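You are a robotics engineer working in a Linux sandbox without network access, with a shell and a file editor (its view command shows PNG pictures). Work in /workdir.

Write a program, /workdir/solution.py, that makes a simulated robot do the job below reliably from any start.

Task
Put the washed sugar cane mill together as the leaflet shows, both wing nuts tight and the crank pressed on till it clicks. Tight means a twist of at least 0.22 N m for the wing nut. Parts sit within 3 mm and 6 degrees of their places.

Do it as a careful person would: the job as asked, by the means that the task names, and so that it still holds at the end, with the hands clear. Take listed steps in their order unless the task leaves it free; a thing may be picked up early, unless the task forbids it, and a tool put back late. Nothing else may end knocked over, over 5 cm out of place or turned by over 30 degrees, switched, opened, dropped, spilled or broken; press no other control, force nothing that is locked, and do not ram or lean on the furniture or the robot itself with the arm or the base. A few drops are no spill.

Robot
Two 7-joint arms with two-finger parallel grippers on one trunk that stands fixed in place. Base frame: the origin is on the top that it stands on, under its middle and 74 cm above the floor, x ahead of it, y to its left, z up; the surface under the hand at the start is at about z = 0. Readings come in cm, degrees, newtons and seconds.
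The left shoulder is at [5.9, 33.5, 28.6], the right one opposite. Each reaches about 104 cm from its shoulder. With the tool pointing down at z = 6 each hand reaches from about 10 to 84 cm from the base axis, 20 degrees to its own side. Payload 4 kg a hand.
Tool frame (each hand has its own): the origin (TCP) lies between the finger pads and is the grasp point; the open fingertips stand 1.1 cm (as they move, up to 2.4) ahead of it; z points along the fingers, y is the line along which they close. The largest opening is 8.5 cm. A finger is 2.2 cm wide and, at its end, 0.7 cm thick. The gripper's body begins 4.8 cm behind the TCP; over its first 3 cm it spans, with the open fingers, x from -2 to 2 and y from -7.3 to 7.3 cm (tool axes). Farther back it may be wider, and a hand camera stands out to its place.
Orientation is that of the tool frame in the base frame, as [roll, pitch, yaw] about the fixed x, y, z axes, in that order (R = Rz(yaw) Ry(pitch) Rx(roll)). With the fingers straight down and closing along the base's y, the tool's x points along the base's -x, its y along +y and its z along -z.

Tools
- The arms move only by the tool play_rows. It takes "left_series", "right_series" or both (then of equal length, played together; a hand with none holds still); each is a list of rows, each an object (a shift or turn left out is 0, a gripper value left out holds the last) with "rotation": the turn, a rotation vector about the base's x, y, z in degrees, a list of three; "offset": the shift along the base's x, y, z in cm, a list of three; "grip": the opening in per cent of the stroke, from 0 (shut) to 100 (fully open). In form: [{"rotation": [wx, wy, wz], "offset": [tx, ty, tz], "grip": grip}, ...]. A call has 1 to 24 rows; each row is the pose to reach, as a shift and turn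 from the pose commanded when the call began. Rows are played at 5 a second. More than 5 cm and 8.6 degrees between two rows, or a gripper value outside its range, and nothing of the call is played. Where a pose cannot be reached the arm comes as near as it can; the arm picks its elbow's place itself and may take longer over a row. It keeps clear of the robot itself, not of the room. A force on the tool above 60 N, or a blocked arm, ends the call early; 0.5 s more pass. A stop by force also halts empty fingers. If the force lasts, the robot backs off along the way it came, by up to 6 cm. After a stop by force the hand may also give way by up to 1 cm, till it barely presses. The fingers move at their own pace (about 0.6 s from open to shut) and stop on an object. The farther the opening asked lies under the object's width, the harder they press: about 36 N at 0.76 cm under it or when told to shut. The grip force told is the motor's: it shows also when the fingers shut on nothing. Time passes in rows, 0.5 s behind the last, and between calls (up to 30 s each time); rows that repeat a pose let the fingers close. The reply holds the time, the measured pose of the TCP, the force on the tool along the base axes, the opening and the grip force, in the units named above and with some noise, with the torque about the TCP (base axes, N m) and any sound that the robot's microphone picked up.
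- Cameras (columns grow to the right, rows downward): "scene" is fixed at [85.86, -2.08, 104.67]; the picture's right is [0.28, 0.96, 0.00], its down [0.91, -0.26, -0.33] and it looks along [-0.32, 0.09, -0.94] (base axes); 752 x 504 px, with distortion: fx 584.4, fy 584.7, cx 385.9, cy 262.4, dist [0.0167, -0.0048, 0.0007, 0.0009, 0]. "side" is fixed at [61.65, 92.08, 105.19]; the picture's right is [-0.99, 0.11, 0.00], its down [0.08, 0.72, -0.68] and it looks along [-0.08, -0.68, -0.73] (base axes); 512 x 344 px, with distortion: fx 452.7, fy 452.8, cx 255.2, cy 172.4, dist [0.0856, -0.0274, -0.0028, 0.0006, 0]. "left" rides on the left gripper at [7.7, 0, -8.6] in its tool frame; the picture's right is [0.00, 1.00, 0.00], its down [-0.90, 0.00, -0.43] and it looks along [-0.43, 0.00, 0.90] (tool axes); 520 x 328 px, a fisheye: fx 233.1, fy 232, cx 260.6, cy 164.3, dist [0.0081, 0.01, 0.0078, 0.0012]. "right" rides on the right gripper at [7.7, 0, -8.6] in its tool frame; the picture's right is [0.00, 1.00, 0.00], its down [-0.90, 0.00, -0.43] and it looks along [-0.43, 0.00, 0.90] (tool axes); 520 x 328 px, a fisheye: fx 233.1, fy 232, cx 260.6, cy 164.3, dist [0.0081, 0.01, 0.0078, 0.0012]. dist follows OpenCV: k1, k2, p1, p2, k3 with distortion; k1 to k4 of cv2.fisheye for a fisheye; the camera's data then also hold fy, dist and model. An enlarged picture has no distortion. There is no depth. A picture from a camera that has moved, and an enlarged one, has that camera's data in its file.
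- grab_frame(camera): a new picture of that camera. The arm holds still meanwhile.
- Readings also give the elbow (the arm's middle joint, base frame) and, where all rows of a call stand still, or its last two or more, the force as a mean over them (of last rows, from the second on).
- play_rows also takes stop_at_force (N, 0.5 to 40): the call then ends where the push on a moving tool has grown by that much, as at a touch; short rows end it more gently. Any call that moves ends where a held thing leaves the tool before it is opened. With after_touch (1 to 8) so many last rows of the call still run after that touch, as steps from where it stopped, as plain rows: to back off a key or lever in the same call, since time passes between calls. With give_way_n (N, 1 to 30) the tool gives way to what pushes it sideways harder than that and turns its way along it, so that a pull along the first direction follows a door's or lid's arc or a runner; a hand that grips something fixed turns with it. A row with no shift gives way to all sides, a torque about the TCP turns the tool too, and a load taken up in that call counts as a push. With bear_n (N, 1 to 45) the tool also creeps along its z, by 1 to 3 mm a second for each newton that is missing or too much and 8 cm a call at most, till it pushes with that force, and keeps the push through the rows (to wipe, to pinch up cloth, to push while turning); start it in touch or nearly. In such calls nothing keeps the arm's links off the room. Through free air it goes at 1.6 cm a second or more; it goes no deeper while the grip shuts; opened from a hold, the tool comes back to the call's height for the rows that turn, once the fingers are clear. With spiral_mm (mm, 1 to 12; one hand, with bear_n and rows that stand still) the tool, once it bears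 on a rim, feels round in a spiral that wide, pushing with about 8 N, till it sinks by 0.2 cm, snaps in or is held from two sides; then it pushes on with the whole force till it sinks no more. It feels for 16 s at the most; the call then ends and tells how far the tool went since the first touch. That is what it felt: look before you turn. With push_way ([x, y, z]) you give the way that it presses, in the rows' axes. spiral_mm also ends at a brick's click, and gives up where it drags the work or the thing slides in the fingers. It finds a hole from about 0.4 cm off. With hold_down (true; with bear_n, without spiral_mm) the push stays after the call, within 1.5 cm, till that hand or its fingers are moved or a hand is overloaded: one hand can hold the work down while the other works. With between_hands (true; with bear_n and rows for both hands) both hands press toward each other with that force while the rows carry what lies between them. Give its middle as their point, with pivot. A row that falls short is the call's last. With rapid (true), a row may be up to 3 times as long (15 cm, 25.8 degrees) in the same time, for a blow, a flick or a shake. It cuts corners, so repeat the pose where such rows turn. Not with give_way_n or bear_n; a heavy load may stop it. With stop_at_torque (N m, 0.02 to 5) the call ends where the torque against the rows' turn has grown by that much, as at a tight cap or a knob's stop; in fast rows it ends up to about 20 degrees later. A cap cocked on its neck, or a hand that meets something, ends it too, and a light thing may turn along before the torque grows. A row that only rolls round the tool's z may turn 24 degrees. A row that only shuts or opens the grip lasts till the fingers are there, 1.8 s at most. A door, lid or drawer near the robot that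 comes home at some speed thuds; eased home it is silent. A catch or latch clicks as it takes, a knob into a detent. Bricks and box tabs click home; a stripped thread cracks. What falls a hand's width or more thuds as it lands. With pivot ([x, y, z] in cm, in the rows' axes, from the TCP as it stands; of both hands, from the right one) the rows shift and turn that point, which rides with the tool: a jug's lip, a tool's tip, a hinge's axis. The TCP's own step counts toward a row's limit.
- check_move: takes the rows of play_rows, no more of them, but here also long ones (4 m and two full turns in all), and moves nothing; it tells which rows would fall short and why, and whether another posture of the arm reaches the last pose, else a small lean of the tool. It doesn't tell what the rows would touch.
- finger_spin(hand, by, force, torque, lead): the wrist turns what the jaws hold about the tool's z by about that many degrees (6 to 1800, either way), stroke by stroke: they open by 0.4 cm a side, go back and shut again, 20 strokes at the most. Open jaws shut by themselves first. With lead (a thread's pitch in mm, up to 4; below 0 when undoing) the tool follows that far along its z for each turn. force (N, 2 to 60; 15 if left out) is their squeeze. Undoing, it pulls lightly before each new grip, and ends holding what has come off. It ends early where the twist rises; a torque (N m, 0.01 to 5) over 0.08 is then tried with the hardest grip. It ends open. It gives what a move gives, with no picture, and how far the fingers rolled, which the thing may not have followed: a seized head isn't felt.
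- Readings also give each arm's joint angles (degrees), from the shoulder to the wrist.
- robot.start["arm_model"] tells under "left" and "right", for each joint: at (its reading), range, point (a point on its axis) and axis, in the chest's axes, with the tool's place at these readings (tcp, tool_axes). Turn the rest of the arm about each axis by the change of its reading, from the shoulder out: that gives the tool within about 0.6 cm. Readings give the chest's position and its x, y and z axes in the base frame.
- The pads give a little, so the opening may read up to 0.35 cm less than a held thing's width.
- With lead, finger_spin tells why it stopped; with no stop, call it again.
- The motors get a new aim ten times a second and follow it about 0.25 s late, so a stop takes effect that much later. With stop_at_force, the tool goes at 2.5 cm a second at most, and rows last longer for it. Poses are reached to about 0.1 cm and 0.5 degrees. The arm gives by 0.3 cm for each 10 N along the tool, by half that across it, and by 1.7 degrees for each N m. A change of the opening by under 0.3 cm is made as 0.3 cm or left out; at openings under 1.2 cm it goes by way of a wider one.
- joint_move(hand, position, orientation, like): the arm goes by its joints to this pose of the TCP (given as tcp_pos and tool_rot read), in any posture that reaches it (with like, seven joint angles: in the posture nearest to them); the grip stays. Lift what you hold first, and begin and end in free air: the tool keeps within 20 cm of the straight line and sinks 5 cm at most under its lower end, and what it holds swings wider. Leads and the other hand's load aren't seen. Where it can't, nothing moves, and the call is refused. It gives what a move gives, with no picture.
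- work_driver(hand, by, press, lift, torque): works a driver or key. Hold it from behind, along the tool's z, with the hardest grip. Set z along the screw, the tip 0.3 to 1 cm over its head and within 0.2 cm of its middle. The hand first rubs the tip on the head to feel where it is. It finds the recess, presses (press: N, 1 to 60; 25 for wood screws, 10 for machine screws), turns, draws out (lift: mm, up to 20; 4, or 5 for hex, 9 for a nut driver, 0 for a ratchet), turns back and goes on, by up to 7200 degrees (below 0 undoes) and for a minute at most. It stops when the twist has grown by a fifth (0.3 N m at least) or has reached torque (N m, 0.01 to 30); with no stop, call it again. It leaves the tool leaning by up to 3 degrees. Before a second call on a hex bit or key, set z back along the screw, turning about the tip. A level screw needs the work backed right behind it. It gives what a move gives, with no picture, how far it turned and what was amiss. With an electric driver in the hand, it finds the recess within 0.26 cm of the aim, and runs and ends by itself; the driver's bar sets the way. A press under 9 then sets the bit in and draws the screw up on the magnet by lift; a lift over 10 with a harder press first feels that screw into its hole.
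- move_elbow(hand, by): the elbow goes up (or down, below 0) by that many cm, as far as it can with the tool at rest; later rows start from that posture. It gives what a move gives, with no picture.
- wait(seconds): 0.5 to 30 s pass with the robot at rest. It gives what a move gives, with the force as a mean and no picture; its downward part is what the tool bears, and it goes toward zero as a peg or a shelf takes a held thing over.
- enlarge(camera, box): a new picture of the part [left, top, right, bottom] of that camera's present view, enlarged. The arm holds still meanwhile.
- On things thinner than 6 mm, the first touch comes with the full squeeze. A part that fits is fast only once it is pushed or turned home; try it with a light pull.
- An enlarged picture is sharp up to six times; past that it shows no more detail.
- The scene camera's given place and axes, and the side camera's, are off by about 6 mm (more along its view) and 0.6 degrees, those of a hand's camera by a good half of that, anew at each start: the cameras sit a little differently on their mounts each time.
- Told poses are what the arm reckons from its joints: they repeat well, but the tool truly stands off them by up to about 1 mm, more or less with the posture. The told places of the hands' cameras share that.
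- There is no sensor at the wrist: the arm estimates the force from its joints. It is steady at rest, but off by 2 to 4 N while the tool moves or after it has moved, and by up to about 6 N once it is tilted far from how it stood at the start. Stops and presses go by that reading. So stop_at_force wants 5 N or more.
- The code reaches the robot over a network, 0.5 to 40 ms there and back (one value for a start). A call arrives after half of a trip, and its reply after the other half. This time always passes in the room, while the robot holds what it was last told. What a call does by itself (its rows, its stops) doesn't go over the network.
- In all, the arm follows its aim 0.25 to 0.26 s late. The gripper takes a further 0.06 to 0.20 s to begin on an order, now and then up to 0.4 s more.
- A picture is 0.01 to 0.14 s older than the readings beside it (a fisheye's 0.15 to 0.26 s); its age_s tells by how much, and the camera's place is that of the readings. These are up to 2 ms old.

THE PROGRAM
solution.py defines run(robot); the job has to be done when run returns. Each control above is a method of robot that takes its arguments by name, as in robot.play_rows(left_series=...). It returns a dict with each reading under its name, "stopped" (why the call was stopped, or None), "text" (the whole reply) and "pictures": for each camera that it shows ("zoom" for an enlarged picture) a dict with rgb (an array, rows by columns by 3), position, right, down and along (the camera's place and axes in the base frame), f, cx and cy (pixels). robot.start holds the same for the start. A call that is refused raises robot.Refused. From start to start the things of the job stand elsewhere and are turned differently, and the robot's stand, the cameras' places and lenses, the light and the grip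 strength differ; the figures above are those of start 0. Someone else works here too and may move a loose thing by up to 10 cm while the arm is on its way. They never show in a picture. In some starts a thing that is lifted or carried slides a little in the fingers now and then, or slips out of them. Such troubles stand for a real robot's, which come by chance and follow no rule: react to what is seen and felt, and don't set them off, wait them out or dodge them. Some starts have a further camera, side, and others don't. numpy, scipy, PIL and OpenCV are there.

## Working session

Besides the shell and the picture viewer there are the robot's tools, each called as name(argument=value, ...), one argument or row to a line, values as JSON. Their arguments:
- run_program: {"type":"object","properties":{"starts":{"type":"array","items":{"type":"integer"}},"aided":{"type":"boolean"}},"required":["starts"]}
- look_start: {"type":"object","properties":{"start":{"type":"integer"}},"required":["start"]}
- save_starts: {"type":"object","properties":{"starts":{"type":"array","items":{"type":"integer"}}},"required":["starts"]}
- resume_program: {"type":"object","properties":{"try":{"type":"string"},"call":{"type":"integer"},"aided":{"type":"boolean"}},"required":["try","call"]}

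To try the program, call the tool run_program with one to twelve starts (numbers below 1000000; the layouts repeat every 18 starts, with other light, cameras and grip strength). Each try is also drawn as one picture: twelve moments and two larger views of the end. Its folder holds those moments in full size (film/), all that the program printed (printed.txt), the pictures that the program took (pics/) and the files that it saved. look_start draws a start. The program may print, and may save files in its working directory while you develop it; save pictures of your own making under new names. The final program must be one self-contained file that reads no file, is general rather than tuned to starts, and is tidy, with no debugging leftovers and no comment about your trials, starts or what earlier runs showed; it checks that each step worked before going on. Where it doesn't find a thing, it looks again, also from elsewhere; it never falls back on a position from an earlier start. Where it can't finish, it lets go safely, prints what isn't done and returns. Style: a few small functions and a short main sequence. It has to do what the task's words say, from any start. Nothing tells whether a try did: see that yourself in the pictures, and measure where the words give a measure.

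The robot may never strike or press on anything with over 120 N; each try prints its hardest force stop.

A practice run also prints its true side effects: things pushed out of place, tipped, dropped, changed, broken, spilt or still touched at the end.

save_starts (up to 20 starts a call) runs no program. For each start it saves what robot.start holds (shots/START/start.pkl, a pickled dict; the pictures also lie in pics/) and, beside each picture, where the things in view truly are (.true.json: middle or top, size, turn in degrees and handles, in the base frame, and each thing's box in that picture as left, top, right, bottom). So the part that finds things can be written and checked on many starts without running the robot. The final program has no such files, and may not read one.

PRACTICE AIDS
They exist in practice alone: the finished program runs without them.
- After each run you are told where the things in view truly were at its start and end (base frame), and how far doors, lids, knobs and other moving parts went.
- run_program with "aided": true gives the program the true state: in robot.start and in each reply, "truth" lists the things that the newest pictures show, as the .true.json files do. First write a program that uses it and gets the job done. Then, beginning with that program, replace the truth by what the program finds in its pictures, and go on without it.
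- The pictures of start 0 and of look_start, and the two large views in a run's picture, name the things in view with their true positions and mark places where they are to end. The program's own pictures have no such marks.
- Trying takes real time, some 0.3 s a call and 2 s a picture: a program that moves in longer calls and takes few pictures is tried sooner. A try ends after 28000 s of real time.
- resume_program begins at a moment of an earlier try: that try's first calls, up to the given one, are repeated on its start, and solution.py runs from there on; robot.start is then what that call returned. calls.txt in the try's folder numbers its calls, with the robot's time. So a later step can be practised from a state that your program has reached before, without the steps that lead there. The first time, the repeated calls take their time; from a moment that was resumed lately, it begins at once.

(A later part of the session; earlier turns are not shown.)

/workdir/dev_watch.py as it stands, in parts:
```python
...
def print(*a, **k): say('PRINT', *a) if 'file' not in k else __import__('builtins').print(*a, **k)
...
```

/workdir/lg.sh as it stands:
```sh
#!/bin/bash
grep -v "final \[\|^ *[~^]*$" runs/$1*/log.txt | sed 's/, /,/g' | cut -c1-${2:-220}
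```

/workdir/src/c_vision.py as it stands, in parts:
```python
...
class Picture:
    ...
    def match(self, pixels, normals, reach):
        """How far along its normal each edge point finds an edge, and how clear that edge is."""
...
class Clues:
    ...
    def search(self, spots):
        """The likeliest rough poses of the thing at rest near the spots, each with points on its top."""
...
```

View /workdir/runs/032_start57/film.png

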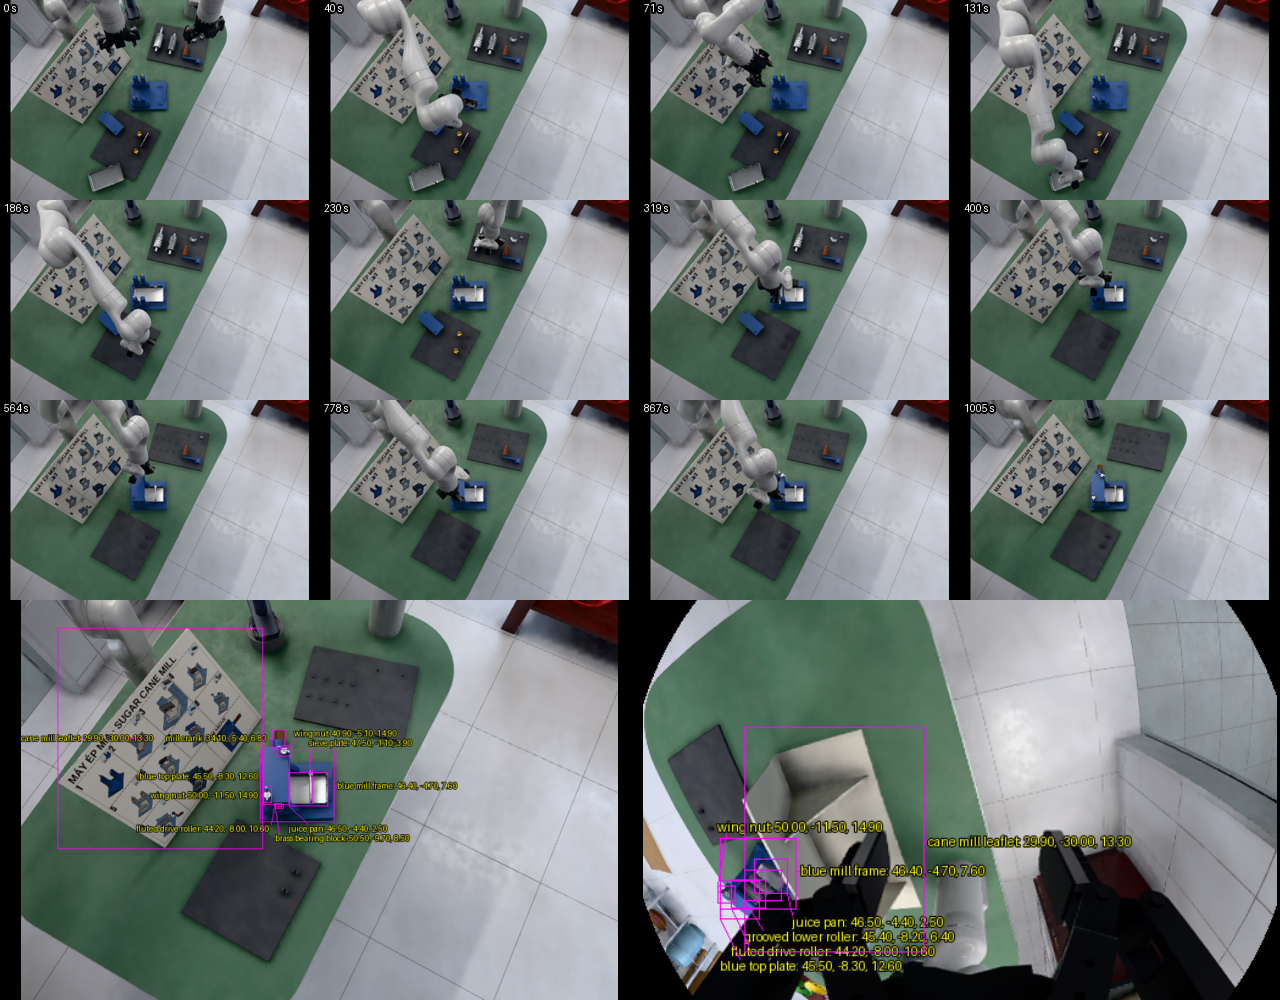

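```bash
cd /workdir; ./lg.sh 032_start63 230 | sed -n '/CHECKPOINT plate/,/\[365/p'; ./lg.sh 032_start58 230 | sed -n '/CHECKPOINT tight/,/\[575/p'
```

```text
[308 507s] CHECKPOINT plate
[315 514s] sightings wing nut [(2.57,0.76),(2.56,0.76),(1.46,0.36),(1.24,0.27),(1.15,0.23),(1.14,0.3)] err [-0.03,0.0,0.02] yaw -99.9/-99.0 tilt 89.0/90 (call 315)
[315 516s] plan wing nut right grip 3 final True pick [73.0,58.0,64.0,1.0,58.0,82.0] put [-14.0,65.0,100.0,67.0,96.0,14.0] [45.66,-11.9,14.4]
[323 524s]    <genexpr> ['wing nut'] moved [0.1,0.08,-0.1,0.9,1.0,0.2] share 0.28 fig 83 err [-0.13,-0.06,-0.09] yaw -99.4/-99.0 tilt 90.0/90 (call 323)
[323 525s]    <genexpr> ['wing nut'] moved [0.1,0.08,-0.11,-37.4,0.9,-0.1] share 0.28 fig 84 err [-0.14,-0.06,-0.09] yaw -99.3/-99.0 tilt 90.1/90 (call 323)
[323 525s]    grasp ['wing nut'] moved [0.01,0.0,-0.02,0.2,0.1,0.0] share 0.82 fig 85 err [-0.15,-0.06,-0.11] yaw -99.2/-99.0 tilt 90.1/90 (call 323)
[326 529s]    shut to 3.52 [0.3,0.9,1.0]
[328 531s]    held wing nut moved [-0.0,-0.1,0.1] [0.06,0.01,0.0] fig 86 toolerr [-0.04,0.1,-0.08] bias 0.13 err [-0.11,-0.07,0.08] yaw -98.8/-99.0 tilt 90.3/90 (call 328)
[329 532s] taken wing nut width 3.52 force 34.8 [1.0,1.5,1.5] in hand [0.06,0.49,0.08,17.9,-0.1,0.1]
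[331 537s]     move_elbow right hand out of reach,approached as far as the arm can: row 1
[332 539s]     play_rows heard: thud stopped in row 10 (right hand): the held thing left the tool; the commanded pose is now the measured one
[332 539s] PRINT fit_part: the wing nut has left the fingers
[333 539s]     play_rows heard: thud
[339 550s] sightings wing nut [] 
[344 553s] sightings wing nut [(1.91,0.65),(1.76,0.57),(1.56,0.57),(1.27,0.47),(1.18,0.39),(1.13,0.38)] err [0.13,0.03,0.02] yaw 105.5/-74.0 tilt 0.3/180 (call 344)
[349 558s] sightings wing nut [(1.61,0.46),(1.59,0.44),(1.4,0.37),(1.06,0.29),(0.94,0.25),(0.94,0.24)] err [-0.0,0.09,0.01] yaw -73.5/-74.0 tilt 1.9/180 (call 349)
[349 559s] plan wing nut left grip 0 final True pick [-32.0,38.0,111.0,-2.0,32.0,43.0] put [-49.0,45.0,62.0,-0.0,73.0,2.0] [45.66,-11.9,14.4]
[354 564s]    <genexpr> ['wing nut'] moved [0.0,0.01,0.01,0.2,0.9,0.5] share 0.19 fig 88 err [-0.0,0.1,0.02] yaw -73.0/-74.0 tilt 2.8/180 (call 354)
[354 564s]    <genexpr> ['wing nut'] moved [0.0,0.01,0.01,0.2,0.9,0.5] share 0.19 fig 89 err [-0.0,0.1,0.02] yaw -73.0/-74.0 tilt 2.8/180 (call 354)
[354 564s]    grasp ['wing nut'] moved [0.04,0.01,0.0,0.0,-0.5,-1.3] share 0.25 fig 90 err [0.04,0.11,0.02] yaw -74.3/-74.0 tilt 2.4/180 (call 354)
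[354 564s] PRINT fit_part: the wing nut has moved
[359 568s] sightings wing nut [(1.72,0.51),(1.7,0.5),(1.14,0.32),(0.95,0.23),(0.92,0.23),(0.88,0.22)] err [0.02,0.13,0.02] yaw -73.4/-74.0 tilt 0.9/180 (call 359)
[359 570s] plan wing nut left grip 0 final True pick [-33.0,38.0,112.0,-1.0,31.0,41.0] put [-49.0,45.0,62.0,-0.0,73.0,2.0] [45.66,-11.9,14.4]
[364 574s]    <genexpr> ['wing nut'] moved [0.0,-0.01,-0.02,0.6,0.3,-0.4] share 0.27 fig 92 err [0.02,0.12,0.0] yaw -73.7/-74.0 tilt 1.3/180 (call 364)
[364 574s]    <genexpr> ['wing nut'] moved [0.0,-0.01,-0.02,0.6,0.3,-0.4] share 0.27 fig 93 err [0.02,0.12,0.0] yaw -73.7/-74.0 tilt 1.3/180 (call 364)
[364 574s]    grasp ['wing nut'] moved [-0.09,0.24,0.04,-0.2,-0.2,0.8] share 0.31 fig 94 err [0.03,0.27,-0.06] yaw -73.0/-73.0 tilt 1.1/176 (call 333)
[364 574s] PRINT fit_part: the wing nut has moved
[369 579s] sightings wing nut [(1.71,0.5),(1.69,0.49),(1.09,0.32),(0.95,0.23),(0.93,0.24),(0.9,0.22)] err [0.03,0.1,0.02] yaw -72.8/-74.0 tilt 0.8/180 (call 369)
[369 580s] plan wing nut left grip 0 final True pick [-33.0,38.0,112.0,-0.0,31.0,40.0] put [-49.0,45.0,62.0,-0.0,73.0,2.0] [45.66,-11.9,14.4]
[374 585s]    <genexpr> ['wing nut'] moved [-0.0,-0.0,-0.02,0.2,0.2,-0.6] share 0.28 fig 96 err [0.02,0.1,-0.0] yaw -73.5/-74.0 tilt 1.0/180 (call 374)
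[374 585s]    <genexpr> ['wing nut'] moved [-0.0,-0.0,-0.02,0.2,0.2,-0.6] share 0.28 fig 97 err [0.02,0.1,-0.0] yaw -73.5/-74.0 tilt 1.0/180 (call 374)
[374 585s]    grasp ['wing nut'] moved [-0.09,0.26,0.03,-0.4,-0.1,0.5] share 0.31 fig 98 err [0.03,0.26,-0.07] yaw -72.9/-73.0 tilt 0.8/176 (call 333)
[374 585s] PRINT fit_part: the wing nut has moved
[379 590s] sightings wing nut [(1.75,0.52),(1.73,0.52),(1.07,0.31),(0.94,0.23),(0.94,0.24),(0.85,0.23)] err [0.01,0.11,0.02] yaw -72.9/-74.0 tilt 0.9/180 (call 379)
[379 592s] plan wing nut left grip 0 final True pick [-33.0,38.0,112.0,-1.0,31.0,40.0] put [-49.0,45.0,62.0,-0.0,73.0,2.0] [45.66,-11.9,14.4]
[384 595s]    <genexpr> ['wing nut'] moved [-0.0,-0.0,0.01,0.2,0.0,-0.2] share 0.28 fig 100 err [0.01,0.11,0.03] yaw -73.0/-74.0 tilt 1.0/180 (call 384)
[384 596s]    <genexpr> ['wing nut'] moved [-0.0,-0.0,0.01,0.2,0.0,-0.2] share 0.28 fig 101 err [0.01,0.11,0.03] yaw -73.0/-74.0 tilt 1.0/180 (call 384)
[384 596s]    grasp ['wing nut'] moved [0.0,0.0,0.0,0.1,-0.1,-0.0] share 0.28 fig 102 err [0.01,0.11,0.03] yaw -73.1/-74.0 tilt 1.0/180 (call 384)
[384 596s] PRINT fit_part: the wing nut has moved
[389 600s] sightings wing nut [(1.72,0.5),(1.66,0.47),(1.16,0.33),(0.97,0.25),(0.92,0.23),(0.88,0.23)] err [0.01,0.13,0.01] yaw -72.9/-74.0 tilt 1.0/180 (call 389)
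[389 601s] plan wing nut left grip 0 final True pick [-33.0,38.0,112.0,-1.0,31.0,41.0] put [-49.0,45.0,62.0,-0.0,73.0,2.0] [45.66,-11.9,14.4]
[394 606s]    <genexpr> ['wing nut'] moved [0.01,-0.01,0.0,0.6,0.2,-0.0] share 0.27 fig 104 err [0.02,0.11,0.01] yaw -73.0/-74.0 tilt 1.4/180 (call 394)
[394 607s]    <genexpr> ['wing nut'] moved [0.01,-0.01,0.0,0.6,0.2,-0.0] share 0.27 fig 105 err [0.02,0.11,0.01] yaw -73.0/-74.0 tilt 1.4/180 (call 394)
[394 607s]    grasp ['wing nut'] moved [-0.07,0.25,0.04,-0.3,-0.3,0.0] share 0.32 fig 106 err [0.05,0.26,-0.05] yaw -73.0/-73.0 tilt 1.0/176 (call 333)
[394 607s] PRINT fit_part: the wing nut has moved
[399 610s] sightings wing nut [(1.73,0.51),(1.72,0.52),(1.71,0.51),(0.92,0.23),(0.91,0.23),(0.9,0.23)] err [0.05,0.12,0.02] yaw -73.0/-74.0 tilt 0.9/180 (call 399)
[399 612s] plan wing nut left grip 0 final True pick [-33.0,38.0,112.0,-1.0,31.0,41.0] put [-49.0,45.0,62.0,-0.0,73.0,2.0] [45.66,-11.9,14.4]
[404 617s]    <genexpr> ['wing nut'] moved [-0.01,-0.0,-0.02,0.0,0.3,-1.0] share 0.26 fig 108 err [0.03,0.12,-0.01] yaw -74.0/-74.0 tilt 1.2/180 (call 404)
[404 617s]    <genexpr> ['wing nut'] moved [-0.01,-0.0,-0.02,0.0,0.3,-1.0] share 0.26 fig 109 err [0.03,0.12,-0.01] yaw -74.0/-74.0 tilt 1.2/180 (call 404)
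[404 618s]    grasp ['wing nut'] moved [-0.01,-0.01,0.0,0.1,-0.3,0.7] share 0.29 fig 110 err [0.02,0.11,-0.0] yaw -73.3/-74.0 tilt 0.9/180 (call 404)
[404 618s] PRINT fit_part: the wing nut has moved
[404 618s] PRINT Stopped,as fit_part has failed 7 times. Not done: fit_part (wing nut),tighten (wing nut),fit_part (wing nut),tighten (wing nut),fit_part (crank)
[406 622s] CHECKPOINT end
[406 622s] cpu 102.923345686
[456 779s] CHECKPOINT tight
[463 789s] sightings wing nut [(1.5,0.53),(1.43,0.46),(1.02,0.33),(0.92,0.37),(0.71,0.25),(0.57,0.2)] err [0.1,-0.14,0.06] yaw -83.8/-87.0 tilt 88.8/90 (call 463)
[463 794s] plan wing nut left grip 4 final False pick [-2.0,45.0,96.0,0.0,39.0,82.0] put [-43.0,39.0,113.0,3.0,27.0,14.0] [37.47,5.56,0.76]
[466 800s]     move_elbow left hand out of reach,approached as far as the arm can: row 1
[469 802s]    <genexpr> ['wing nut'] moved [0.04,-0.05,0.04,-27.3,0.6,-2.8] share 0.45 fig 100 err [0.05,-0.09,0.09] yaw -86.6/-87.0 tilt 88.8/90 (call 469)
[469 802s]    <genexpr> ['wing nut'] moved [0.05,-0.06,0.03,-0.5,1.1,-2.7] share 0.45 fig 101 err [0.05,-0.09,0.08] yaw -86.8/-87.0 tilt 89.9/90 (call 469)
[469 802s]    grasp ['wing nut'] moved [0.01,-0.05,-0.1,-2.3,0.9,-0.2] share 0.75 fig 102 err [0.04,-0.04,-0.0] yaw -86.6/-87.0 tilt 89.7/90 (call 469)
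[472 806s]    shut to 2.12 [-2.3,-0.2,1.5]
[473 808s] taken wing nut width 2.12 force 37.6 [-2.1,0.6,-0.6] in hand [0.46,0.0,0.06,0.0,-15.9,0.3]
[477 817s] let go at [15.29,11.8,0.73,36.0,-121.0,-126.5] z 0.74 force [-1.8,-0.9,1.8]
[484 823s] sightings wing nut [(2.44,0.68),(2.44,0.67),(2.12,0.54),(1.91,0.47),(1.69,0.38),(1.36,0.32)] err [0.03,-0.07,0.03] yaw -59.0/-60.0 tilt 90.4/90 (call 484)
[484 823s] plan wing nut right grip 3 final True pick [51.0,45.0,99.0,-0.0,36.0,21.0] put [-18.0,64.0,113.0,79.0,91.0,4.0] [47.9,-13.08,14.41]
[492 832s]    <genexpr> ['wing nut'] moved [0.0,-0.05,-0.16,-6.8,-0.8,0.5] share 0.35 fig 104 err [-0.0,-0.03,-0.12] yaw -58.4/-60.0 tilt 89.6/90 (call 492)
[492 832s]    <genexpr> ['wing nut'] moved [-0.0,-0.15,-0.17,-9.2,-0.2,-0.9] share 0.26 fig 105 err [-0.05,0.06,-0.14] yaw -59.8/-60.0 tilt 90.1/90 (call 492)
[492 832s]    grasp ['wing nut'] moved [0.0,-0.1,-0.04,-19.5,0.6,-1.6] share 0.82 fig 106 err [-0.06,0.06,-0.16] yaw -60.0/-60.0 tilt 90.0/90 (call 492)
[495 837s]    shut to 3.52 [-0.8,-1.2,2.8]
[497 839s]    held wing nut moved [0.5,-0.0,-0.1] [0.17,-0.02,-0.0] fig 107 toolerr [0.1,0.01,-0.11] bias 0.19 err [0.05,0.04,0.01] yaw -60.2/-59.0 tilt 89.8/92 (call 477)
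[498 841s] taken wing nut width 3.52 force 37.8 [0.0,-0.5,-0.4] in hand [0.17,0.47,0.08,18.4,-0.0,-0.1]
[499 844s] SLIDE wing nut [0.14,0.04,-1.82] down in tool [0.9,0.1,0.4] at [34.0,-6.0,20.0] 107.0 11 go
[503 850s]    see_frame ['frame'] moved [0.08,0.05,0.01,-0.0,0.0,-0.1] share 0.42 fig 108 
[503 851s]    held wing nut moved [-0.1,56.0,0.1] [-0.2,0.0,-0.8] fig 109 toolerr [-0.23,0.0,1.05] bias 0.19 err [0.13,1.04,0.23] yaw 162.4/64.0 tilt 56.0/18 (call 503)
[503 851s] PRINT fit_part: the wing nut has slid too far in the fingers
[509 861s] SLIDE wing nut [-0.02,0.04,-0.21] down in tool [-0.0,0.0,1.0] at [54.0,-37.0,4.0] 134.0 72 set_down
[510 862s] let go at [-30.56,4.17,3.42,-8.2,163.9,48.2] z 3.43 force [1.6,0.2,2.5]
[517 869s] sightings wing nut [(0.57,0.18),(0.49,0.13),(0.46,0.14),(0.46,0.15),(0.39,0.17),(0.34,0.1)] err [-0.13,-0.28,0.41] yaw 0.5/139.0 tilt 0.5/90 (call 517)
[522 874s] sightings wing nut [(2.86,0.88),(2.74,0.84),(2.34,0.72),(2.19,0.65),(2.18,0.69),(2.04,0.64)] err [0.07,0.05,0.05] yaw 140.7/139.0 tilt 89.6/90 (call 522)
[527 878s] sightings wing nut [(1.81,0.73),(0.97,0.33),(0.95,0.35),(0.86,0.26),(0.53,0.18),(0.52,0.19)] err [0.08,0.01,0.0] yaw 140.0/139.0 tilt 90.9/90 (call 527)
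[527 879s] plan wing nut right grip 3 final True pick [-2.0,48.0,89.0,-1.0,44.0,129.0] put [-18.0,64.0,113.0,79.0,91.0,4.0] [47.98,-13.03,14.41]
[530 883s]     move_elbow right hand out of reach,approached as far as the arm can: row 1
[533 886s]    <genexpr> ['wing nut'] moved [0.01,-0.0,0.0,0.6,-0.4,-0.2] share 0.69 fig 111 err [0.09,0.01,0.01] yaw 139.6/139.0 tilt 90.4/90 (call 533)
[533 886s]    <genexpr> ['wing nut'] moved [0.01,-0.0,0.01,-39.3,-0.7,0.1] share 0.69 fig 112 err [0.09,0.02,0.02] yaw 139.5/139.0 tilt 90.1/90 (call 533)
[533 886s]    grasp ['wing nut'] moved [0.06,0.01,-0.12,0.8,-0.3,-0.0] share 0.84 fig 113 err [0.13,0.07,-0.11] yaw 139.4/139.0 tilt 89.8/90 (call 533)
[536 890s]    shut to 3.52 [-0.6,0.8,4.9]
[538 891s]    held wing nut moved [-0.8,0.0,-0.2] [0.18,-0.02,-0.0] fig 114 toolerr [-0.01,-0.01,-0.1] bias 0.17 err [0.11,0.15,0.1] yaw 139.4/140.0 tilt 89.8/90 (call 538)
[539 892s] taken wing nut width 3.52 force 37.4 [-0.3,0.7,-0.4] in hand [0.18,0.45,0.07,17.6,-0.0,-0.2]
[541 897s]     move_elbow right hand out of reach,approached as far as the arm can: row 1
[542 899s]     play_rows heard: thud stopped in row 3 (right hand): the held thing left the tool; the commanded pose is now the measured one
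[542 899s] SLIDE wing nut [11.14,0.28,11.03] down in tool [1.0,-0.0,0.0] at [48.0,-15.0,27.0] -19.0 0 go
[542 899s] PRINT fit_part: the right arm was stopped on its way
[543 900s] PRINT fit_part: the wing nut has left the fingers
[545 902s]     move_elbow right hand out of reach,approached as far as the arm can: row 1
[549 905s]    seen_in ['wing nut'] moved [-0.94,-0.05,-0.69,0.9,-4.8,0.2] share 0.37 fig 115 err [1.84,-0.68,-7.96] yaw 102.8/162.0 tilt 4.9/12 (call 541)
[549 905s]    seen_in ['wing nut'] moved [-0.2,-0.63,0.08,0.2,0.4,-1.2] share 0.15 fig 116 err [2.58,-1.26,-7.2] yaw 111.3/162.0 tilt 0.5/12 (call 541)
[549 905s]    seen_in ['wing nut'] moved [-0.3,-0.46,-0.41,0.1,-0.5,1.4] share 0.17 fig 117 err [2.48,-1.09,-7.69] yaw 123.9/162.0 tilt 0.5/12 (call 541)
[549 906s]    seen_in ['wing nut'] moved [-0.29,-0.56,-0.08,0.8,-2.0,0.4] share 0.2 fig 118 err [2.49,-1.19,-7.35] yaw 132.9/162.0 tilt 2.2/12 (call 541)
[549 906s]    seen_in ['wing nut'] moved [-0.13,-0.69,-0.12,-0.7,0.8,-0.4] share 0.2 fig 119 err [2.65,-1.32,-7.39] yaw 142.1/162.0 tilt 1.1/12 (call 541)
[549 906s]    seen_in ['wing nut'] moved [-0.22,-0.52,0.51,0.1,1.2,-0.6] share 0.18 fig 120 err [2.56,-1.14,-6.77] yaw 152.0/162.0 tilt 1.2/12 (call 541)
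[549 906s]    seen_in ['wing nut'] moved [-0.23,-0.73,-0.29,-0.0,-0.6,0.1] share 0.19 fig 121 err [2.55,-1.36,-7.57] yaw 162.6/162.0 tilt 0.6/12 (call 541)
[549 906s]    seen_in ['wing nut'] moved [-0.23,-0.87,0.18,0.3,-0.1,-0.9] share 0.23 fig 122 err [2.55,-1.5,-7.1] yaw 171.6/162.0 tilt 0.4/12 (call 541)
[549 906s]    seen_in ['wing nut'] moved [-0.08,-0.99,-0.23,-0.1,-0.1,2.2] share 0.25 fig 123 err [2.7,-1.62,-7.51] yaw -175.2/162.0 tilt 0.1/12 (call 541)
[549 906s]    seen_in ['wing nut'] moved [-0.12,-0.78,-0.31,-1.3,0.2,0.6] share 0.18 fig 124 err [2.66,-1.41,-7.58] yaw -166.8/162.0 tilt 1.3/12 (call 541)
[549 907s]    seen_in ['wing nut'] moved [-0.15,-0.7,-0.24,0.1,-0.1,0.3] share 0.13 fig 125 err [2.63,-1.33,-7.52] yaw -157.1/162.0 tilt 0.1/12 (call 541)
[549 907s]    seen_in ['wing nut'] moved [-0.19,-0.69,0.01,1.6,-0.5,-0.7] share 0.14 fig 126 err [2.59,-1.32,-7.26] yaw -148.2/162.0 tilt 1.7/12 (call 541)
[549 907s]    seen_in ['wing nut'] moved [-0.22,-0.56,-0.11,1.2,-1.3,1.7] share 0.17 fig 127 err [2.56,-1.19,-7.39] yaw -135.8/162.0 tilt 1.7/12 (call 541)
[549 907s]    seen_in ['wing nut'] moved [-0.25,-0.58,-0.29,0.6,-1.8,1.5] share 0.16 fig 128 err [2.53,-1.21,-7.57] yaw -125.9/162.0 tilt 1.9/12 (call 541)
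[549 907s]    seen_in ['wing nut'] moved [-0.3,-0.37,-0.35,0.7,-2.3,0.3] share 0.15 fig 129 err [2.48,-1.0,-7.63] yaw -117.2/162.0 tilt 2.4/12 (call 541)
[549 907s]    seen_in ['wing nut'] moved [-0.27,-0.58,-0.43,0.2,-3.2,-0.3] share 0.19 fig 130 err [2.51,-1.21,-7.7] yaw -107.8/162.0 tilt 3.2/12 (call 541)
[549 907s]    seen_in ['wing nut'] moved [-0.18,-0.57,-0.66,0.7,-0.3,0.0] share 0.17 fig 131 err [2.6,-1.2,-7.94] yaw -97.4/162.0 tilt 0.8/12 (call 541)
[549 908s]    seen_in ['wing nut'] moved [-0.72,0.23,-0.47,0.4,2.1,-0.8] share 0.15 fig 132 err [2.06,-0.4,-7.75] yaw -88.2/162.0 tilt 2.1/12 (call 541)
[549 908s] PRINT NOT SITTING wing nut
[552 911s]     move_elbow right hand out of reach,approached as far as the arm can: row 1
[555 912s] sightings wing nut [] 
[560 915s] sightings wing nut [] 
[571 927s] sightings wing nut [(1.02,0.35),(0.94,0.4),(0.89,0.33),(0.86,0.29),(0.83,0.29),(0.68,0.22)] err [0.42,-0.18,-0.18] yaw 142.8/172.0 tilt 0.2/47 (call 571)
[576 932s] sightings wing nut [(1.02,0.31),(0.41,0.19),(0.4,0.15),(0.39,0.18),(0.38,0.14),(0.3,0.12)] err [0.19,-0.14,-0.19] yaw 152.3/172.0 tilt 1.2/47 (call 576)
[583 939s] sightings wing nut [] 
[590 946s] sightings wing nut [(1.73,0.68),(1.7,0.69),(1.14,0.45),(1.13,0.52),(1.12,0.43),(1.12,0.42)] err [0.26,-0.08,-0.18] yaw 157.1/172.0 tilt 0.1/47 (call 590)
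[595 950s] sightings wing nut [(1.0,0.28),(0.47,0.21),(0.46,0.13),(0.45,0.11),(0.44,0.13),(0.33,0.13)] err [0.19,-0.17,-0.18] yaw 149.1/172.0 tilt 0.5/47 (call 595)
[600 954s] sightings wing nut [(1.38,0.44),(1.35,0.43),(1.27,0.42),(1.2,0.4),(1.12,0.36),(0.84,0.29)] err [-32.16,-27.35,-18.37] yaw 26.6/107.0 tilt 0.1/11 (call 499)
[611 1051s] sightings wing nut [(1.05,0.38),(1.03,0.36),(0.99,0.33),(0.95,0.32),(0.88,0.34),(0.87,0.3)] err [-34.45,30.57,-2.16] yaw 51.8/-59.0 tilt 121.1/93 (call 474)
[619 1083s] sightings wing nut [(0.88,0.34),(0.86,0.27),(0.85,0.28),(0.83,0.35),(0.8,0.37),(0.74,0.25)] err [-39.12,-3.39,-0.99] yaw 145.4/172.0 tilt 0.0/47 (call 619)
[624 1087s] sightings wing nut [(0.79,0.26),(0.77,0.28),(0.72,0.25),(0.68,0.23),(0.59,0.2),(0.58,0.16)] err [-35.21,-34.81,-18.4] yaw 63.1/107.0 tilt 0.0/11 (call 499)
[632 1092s] sightings wing nut [] 
[637 1096s] sightings wing nut [(1.02,0.34),(0.96,0.34),(0.95,0.32),(0.91,0.32),(0.84,0.31),(0.76,0.28)] err [-25.92,28.13,-1.78] yaw 95.0/-59.0 tilt 0.0/93 (call 474)
[645 1103s]     move_elbow right hand out of reach,approached as far as the arm can: row 1
[648 1105s] sightings wing nut [(0.6,0.17),(0.58,0.15),(0.55,0.18),(0.52,0.15),(0.49,0.12),(0.39,0.16)] err [-27.03,25.05,-1.78] yaw 49.6/-59.0 tilt 0.1/93 (call 474)
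[651 1109s]     move_elbow right hand out of reach,approached as far as the arm can: row 1
[657 1113s] sightings wing nut [(0.97,0.32),(0.9,0.31),(0.73,0.29),(0.59,0.3),(0.58,0.29),(0.57,0.28)] err [-26.12,29.8,-2.17] yaw -75.9/-59.0 tilt 120.8/93 (call 474)
[664 1118s] sightings wing nut [(0.51,0.19),(0.5,0.19),(0.41,0.14),(0.37,0.11),(0.35,0.12),(0.22,0.08)] err [-12.07,-6.94,-0.19] yaw -88.4/172.0 tilt 0.0/47 (call 664)
[669 1122s] sightings wing nut [(1.96,0.66),(1.52,0.59),(1.34,0.5),(1.3,0.48),(1.12,0.42),(1.03,0.33)] err [0.12,0.03,-0.19] yaw 151.5/172.0 tilt 0.3/47 (call 669)
[674 1126s] sightings wing nut [(1.18,0.37),(0.66,0.23),(0.58,0.18),(0.57,0.18),(0.5,0.15),(0.39,0.17)] err [0.22,-0.07,-0.18] yaw 154.6/172.0 tilt 0.2/47 (call 674)
[681 1132s] sightings wing nut [] 
[686 1136s] sightings wing nut [] 
[691 1139s] sightings wing nut [] 
[696 1142s]     move_elbow right hand out of reach,approached as far as the arm can: row 1
[699 1144s] sightings wing nut [] 
[704 1147s] sightings wing nut [] 
[711 1153s] sightings wing nut [(0.75,0.3),(0.67,0.26),(0.64,0.25),(0.63,0.26),(0.63,0.25)] err [8.44,-16.11,0.41] yaw -143.3/-86.0 tilt 0.1/92 (call 472)
[716 1156s] sightings wing nut [(0.43,0.16)] err [-1.42,5.27,0.31] yaw 7.1/-87.0 tilt 0.0/90 (call 164)
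[721 1159s] sightings wing nut [] 
[721 1159s] PRINT fit_part: the wing nut is not to be seen
[732 1171s] sightings wing nut [(1.01,0.35),(0.92,0.39),(0.89,0.32),(0.88,0.29),(0.8,0.28),(0.66,0.21)] err [0.43,-0.17,-0.18] yaw 142.8/172.0 tilt 0.2/47 (call 732)
[737 1176s] sightings wing nut [(1.1,0.31),(0.51,0.15),(0.43,0.2),(0.43,0.1),(0.42,0.16),(0.4,0.13)] err [0.2,-0.16,-0.19] yaw 152.2/172.0 tilt 1.3/47 (call 737)
[744 1182s] sightings wing nut [] 
[751 1189s] sightings wing nut [(1.78,0.71),(1.65,0.68),(1.23,0.49),(1.18,0.47),(1.04,0.42),(1.02,0.39)] err [0.32,-0.07,-0.18] yaw 157.6/172.0 tilt 0.1/47 (call 751)
[756 1193s] sightings wing nut [(1.07,0.3),(0.75,0.25),(0.5,0.13),(0.5,0.15),(0.5,0.2),(0.44,0.13)] err [0.2,-0.18,-0.19] yaw 148.2/172.0 tilt 0.6/47 (call 756)
[761 1197s] sightings wing nut [(1.37,0.43),(1.33,0.44),(1.32,0.42),(1.2,0.37),(1.18,0.37),(0.87,0.3)] err [-32.31,-27.58,-18.37] yaw 28.2/107.0 tilt 0.1/11 (call 499)
[772 1293s] sightings wing nut [(0.99,0.3),(0.98,0.32),(0.98,0.34),(0.97,0.35),(0.95,0.3),(0.95,0.34)] err [-35.06,30.29,-1.79] yaw -98.9/-59.0 tilt 0.1/93 (call 474)
[779 1299s] sightings wing nut [(1.02,0.3),(0.97,0.3),(0.82,0.28),(0.7,0.27),(0.64,0.28),(0.61,0.26)] err [-38.93,-3.8,-0.98] yaw -32.1/172.0 tilt 0.1/47 (call 779)
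[784 1304s] sightings wing nut [(0.78,0.25),(0.75,0.22),(0.73,0.25),(0.72,0.26),(0.67,0.22),(0.55,0.16)] err [-35.69,-35.14,-18.39] yaw 63.1/107.0 tilt 0.0/11 (call 499)
[790 1312s]     move_elbow left hand out of reach,approached as far as the arm can: row 1
[793 1313s] sightings wing nut [] 
[798 1318s] sightings wing nut [(1.0,0.34),(0.89,0.3),(0.86,0.33),(0.85,0.32),(0.85,0.32),(0.76,0.27)] err [-25.95,28.25,-1.78] yaw 96.1/-59.0 tilt 0.0/93 (call 474)
[803 1322s] sightings wing nut [(0.83,0.26),(0.78,0.25),(0.78,0.28),(0.77,0.22),(0.71,0.21),(0.6,0.2)] err [-26.22,29.93,-2.18] yaw -70.4/-59.0 tilt 121.0/93 (call 474)
[810 1328s] sightings wing nut [(0.56,0.2),(0.49,0.2),(0.41,0.15),(0.38,0.13),(0.28,0.08)] err [-11.82,-6.27,-0.18] yaw -98.0/172.0 tilt 0.1/47 (call 810)
[815 1334s] sightings wing nut [(2.0,0.67),(1.87,0.62),(1.46,0.58),(1.25,0.44),(1.12,0.39),(1.07,0.35)] err [0.17,0.02,-0.19] yaw 151.8/172.0 tilt 0.4/47 (call 815)
[820 1337s] sightings wing nut [(1.09,0.32),(0.74,0.24),(0.57,0.14),(0.53,0.14),(0.48,0.2),(0.39,0.12)] err [0.18,-0.18,-0.19] yaw 148.7/172.0 tilt 0.6/47 (call 820)
[827 1344s] sightings wing nut [] 
[832 1350s] sightings wing nut [] 
[837 1353s] sightings wing nut [] 
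[844 1360s] sightings wing nut [] 
[849 1364s] sightings wing nut [] 
[856 1373s] sightings wing nut [(0.65,0.26),(0.6,0.24)] err [7.95,-16.09,0.41] yaw -144.2/-86.0 tilt 0.0/92 (call 472)
[861 1377s] sightings wing nut [] 
[866 1380s] sightings wing nut [] 
[866 1380s] PRINT fit_part: the wing nut is not to be seen
[877 1396s] sightings wing nut [(1.0,0.35),(0.92,0.39),(0.88,0.33),(0.88,0.29),(0.83,0.28),(0.67,0.21)] err [0.41,-0.18,-0.18] yaw 142.7/172.0 tilt 0.2/47 (call 877)
[882 1404s] sightings wing nut [] 
[889 1413s] sightings wing nut [(1.77,0.71),(1.2,0.45),(1.16,0.46),(1.11,0.46),(1.1,0.48),(0.96,0.39)] err [0.32,-0.07,-0.18] yaw 158.7/172.0 tilt 0.2/47 (call 889)
[894 1418s] sightings wing nut [(0.96,0.26),(0.7,0.25),(0.54,0.12),(0.52,0.2),(0.5,0.13),(0.44,0.13)] err [0.18,-0.12,-0.19] yaw 151.2/172.0 tilt 0.5/47 (call 894)
[899 1423s] sightings wing nut [(1.4,0.44),(1.35,0.43),(1.35,0.42),(1.26,0.4),(0.92,0.3),(0.77,0.27)] err [-32.41,-27.81,-18.38] yaw 39.7/107.0 tilt 0.1/11 (call 499)
[901 1425s]     move_elbow right hand out of reach,approached as far as the arm can: row 1
[911 1539s] sightings wing nut [(1.03,0.35),(0.98,0.32),(0.96,0.37),(0.86,0.28),(0.81,0.28),(0.6,0.27)] err [-34.42,30.55,-2.18] yaw 54.4/-59.0 tilt 121.0/93 (call 474)
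[919 1578s] sightings wing nut [(1.11,0.33),(0.8,0.23),(0.78,0.33),(0.7,0.13),(0.67,0.3),(0.63,0.24)] err [-38.99,-3.71,-0.99] yaw -40.5/172.0 tilt 0.1/47 (call 919)
[924 1584s] sightings wing nut [(0.73,0.28),(0.73,0.26),(0.61,0.22),(0.54,0.19),(0.47,0.16),(0.42,0.16)] err [-35.47,-35.06,-18.4] yaw 49.1/107.0 tilt 0.1/11 (call 499)
[930 1590s]     move_elbow left hand out of reach,approached as far as the arm can: row 1
[933 1593s] sightings wing nut [] 
[935 1594s]     move_elbow left hand out of reach,approached as far as the arm can: row 1
[939 1597s] sightings wing nut [(0.98,0.33),(0.95,0.33),(0.93,0.33),(0.91,0.35),(0.81,0.28),(0.63,0.24)] err [-25.9,27.98,-1.79] yaw 92.1/-59.0 tilt 0.0/93 (call 474)
[944 1602s] sightings wing nut [(0.88,0.31),(0.8,0.26),(0.79,0.26),(0.74,0.23),(0.72,0.2),(0.7,0.21)] err [-26.1,29.45,-2.17] yaw -74.2/-59.0 tilt 121.0/93 (call 474)
[951 1608s] sightings wing nut [(0.56,0.2),(0.5,0.18),(0.36,0.12)] err [-11.85,-6.56,-0.18] yaw -97.5/172.0 tilt 0.0/47 (call 951)
[956 1615s] sightings wing nut [(1.96,0.65),(1.44,0.56),(1.29,0.47),(1.16,0.43),(1.13,0.4),(1.06,0.39)] err [0.14,-0.04,-0.19] yaw 151.8/172.0 tilt 0.3/47 (call 956)
[961 1619s] sightings wing nut [(1.1,0.32),(0.72,0.26),(0.5,0.16),(0.44,0.18),(0.44,0.13),(0.44,0.18)] err [0.2,-0.16,-0.19] yaw 149.0/172.0 tilt 0.6/47 (call 961)
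[968 1624s] sightings wing nut [] 
[973 1630s] sightings wing nut [] 
[978 1634s] sightings wing nut [] 
[985 1639s] sightings wing nut [] 
[990 1642s] sightings wing nut [] 
[997 1651s] sightings wing nut [] 
[1002 1655s] sightings wing nut [] 
[1007 1658s] sightings wing nut [] 
[1007 1658s] PRINT fit_part: the wing nut is not to be seen
[1018 1674s] sightings wing nut [(1.02,0.35),(0.93,0.39),(0.9,0.32),(0.87,0.29),(0.82,0.28),(0.67,0.22)] err [0.42,-0.18,-0.18] yaw 143.1/172.0 tilt 0.2/47 (call 1018)
[1023 1682s] sightings wing nut [(1.11,0.32),(0.76,0.26),(0.55,0.15),(0.49,0.21),(0.49,0.11),(0.44,0.13)] err [0.18,-0.18,-0.19] yaw 149.4/172.0 tilt 0.7/47 (call 1023)
[1030 1691s] sightings wing nut [] 
[1037 1700s] sightings wing nut [(1.88,0.76),(1.82,0.75),(1.22,0.49),(1.19,0.45),(1.13,0.52),(1.09,0.42)] err [0.32,-0.06,-0.19] yaw 158.9/172.0 tilt 0.3/47 (call 1037)
[1042 1705s] sightings wing nut [(1.07,0.3),(0.72,0.25),(0.49,0.13),(0.46,0.15),(0.43,0.18),(0.38,0.13)] err [0.2,-0.15,-0.19] yaw 148.8/172.0 tilt 0.7/47 (call 1042)
[1047 1711s] sightings wing nut [(1.33,0.43),(1.31,0.43),(1.31,0.42),(1.25,0.42),(1.12,0.33),(0.91,0.31)] err [-32.14,-27.61,-18.37] yaw -158.0/107.0 tilt 0.1/11 (call 499)
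[1058 1814s] sightings wing nut [(1.04,0.37),(1.04,0.36),(1.04,0.36),(1.01,0.31),(0.9,0.29),(0.51,0.32)] err [-35.47,29.73,-2.19] yaw 79.3/-59.0 tilt 121.0/93 (call 474)
[1066 1853s] sightings wing nut [(1.08,0.31),(0.85,0.32),(0.79,0.23),(0.77,0.22),(0.75,0.36),(0.73,0.21)] err [-38.66,-4.31,-0.99] yaw -38.6/172.0 tilt 0.0/47 (call 1066)
[1071 1857s] sightings wing nut [(0.78,0.27),(0.74,0.25),(0.7,0.23),(0.6,0.2),(0.6,0.18),(0.47,0.15)] err [-35.27,-34.83,-18.39] yaw 54.9/107.0 tilt 0.0/11 (call 499)
[1077 1862s]     move_elbow left hand out of reach,approached as far as the arm can: row 1
[1080 1864s] sightings wing nut [] 
[1085 1868s] sightings wing nut [(0.99,0.33),(0.94,0.32),(0.88,0.3),(0.88,0.31),(0.82,0.3),(0.75,0.27)] err [-25.97,28.19,-1.78] yaw 95.2/-59.0 tilt 0.0/93 (call 474)
[1090 1873s] sightings wing nut [(0.88,0.28),(0.84,0.28),(0.83,0.27),(0.8,0.27),(0.72,0.22),(0.61,0.21)] err [-27.11,31.36,-2.17] yaw -41.1/-59.0 tilt 121.0/93 (call 474)
[1097 1878s] sightings wing nut [(0.56,0.19),(0.49,0.18),(0.39,0.13),(0.24,0.07)] err [-11.8,-6.53,-0.19] yaw -97.8/172.0 tilt 0.1/47 (call 1097)
[1102 1883s] sightings wing nut [(1.98,0.65),(1.47,0.57),(1.36,0.5),(1.26,0.46),(1.13,0.4),(1.1,0.4)] err [0.18,-0.02,-0.19] yaw 151.3/172.0 tilt 0.3/47 (call 1102)
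[1107 1888s] sightings wing nut [(1.06,0.31),(0.76,0.25),(0.53,0.14),(0.5,0.13),(0.49,0.2),(0.45,0.13)] err [0.19,-0.18,-0.19] yaw 148.5/172.0 tilt 0.6/47 (call 1107)
[1114 1894s] sightings wing nut [] 
[1119 1898s] sightings wing nut [] 
[1124 1903s] sightings wing nut [] 
[1131 1907s] sightings wing nut [] 
[1136 1911s] sightings wing nut [] 
[1143 1917s] sightings wing nut [(0.58,0.24)] err [7.59,-15.72,0.06] yaw -163.3/-86.0 tilt 90.1/92 (call 472)
[1148 1921s] sightings wing nut [] 
[1153 1925s] sightings wing nut [] 
[1153 1925s] PRINT fit_part: the wing nut is not to be seen
[1153 1925s] PRINT Stopped,as fit_part has failed 7 times. Not done: fit_part (wing nut),tighten (wing nut),fit_part (crank)
[1155 1927s] CHECKPOINT end
[1155 1927s] cpu 571.680217406
```

```bash
cd /workdir; cat > t_drops.py <<'EOF'
import re,glob,sys
tot=0; takes={}
for f in sorted(glob.glob('runs/0[23]*/log.txt')):
    L=open(f).read().split('\n'); calls={int(l.split()[0]):float(l.split()[1]) for l in open(f[:-7]+'calls.txt') if l[0].isdigit()}
    tk=None
    for i,l in enumerate(L):
        m=re.match(r'\[(\d+) ',l)
        if not m: continue
        n=int(m[1])
        if '] plan ' in l: pl=re.search(r'plan (.*?) (left|right) grip (\d+) final (\w+)',l).groups()
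        if '] taken ' in l: tk=n; k=(pl[0],int(pl[2])//2); takes[k]=takes.get(k,0)+1
        if 'has left the fingers' in l or 'slid too far' in l or 'askew' in l:
            nxt=[x for x in L[i:i+400] if 'sightings' in x and 'err' in x][:1]
            print(f[5:-8],pl,f'dt {calls.get(n,0)-calls.get(tk,0):.1f}' if tk and '] plan ' not in ''.join(L[i-4:i]) else 'early',l.split(':')[-1][-22:],re.findall(r'tilt \S+',nxt[0]) if nxt else '')
print(sorted(takes.items()))
EOF
python3 t_drops.py
```

```text
029_start37 ('crank', 'left', '20', 'False') dt 8.5 k has left the fingers ['tilt 89.9/90']
030_start44 ('wing nut', 'left', '3', 'False') dt 7.1 t has left the fingers ['tilt 90.1/90']
030_start44 ('crank', 'left', '21', 'False') dt 3.1 k has left the fingers ['tilt 90.3/90']
030_start47 ('juice pan', 'right', '11', 'True') early n has left the fingers ['tilt 0.3/0']
030_start47 ('wing nut', 'right', '3', 'True') dt 60.0 t has left the fingers ['tilt 88.9/90']
030_start47 ('wing nut', 'left', '3', 'True') dt 13.4 t has left the fingers ['tilt 0.3/0']
031_start50 ('top plate', 'right', '2', 'True') dt 5.0 e has left the fingers ['tilt 0.9/4']
031_start50 ('top plate', 'right', '2', 'True') dt 1.9 e has left the fingers ['tilt 1.5/0']
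032_start58 ('sieve', 'right', '0', 'True') dt 43.6 e has left the fingers ['tilt 0.0/0']
032_start58 ('wing nut', 'right', '3', 'True') dt 8.9 too far in the fingers ['tilt 0.5/90']
032_start58 ('wing nut', 'right', '3', 'True') dt 8.0 t has left the fingers ['tilt 0.2/47']
032_start63 ('wing nut', 'right', '3', 'True') dt 9.6 t has left the fingers ['tilt 0.3/180']
032_start64 ('sieve', 'right', '0', 'True') dt 1.7 e has left the fingers ['tilt 0.0/0']
[(('bearing block', 0), 52), (('bearing block', 2), 3), (('bearing block', 6), 1), (('bearing block', 7), 2), (('crank', 0), 13), (('crank', 1), 1), (('crank', 5), 1), (('crank', 10), 6), (('crank', 11), 3), (('crank', 15), 1), (('drive roller', 0), 21), (('drive roller', 2), 5), (('juice pan', 0), 23), (('juice pan', 2), 4), (('lower roller', 0), 20), (('lower roller', 1), 6), (('lower roller', 2), 1), (('sieve', 0), 27), (('top plate', 0), 24), (('top plate', 1), 4), (('wing nut', 0), 8), (('wing nut', 1), 39), (('wing nut', 2), 8), (('wing nut', 4), 1), (('wing nut', 5), 1), (('wing nut', 6), 5)]
```

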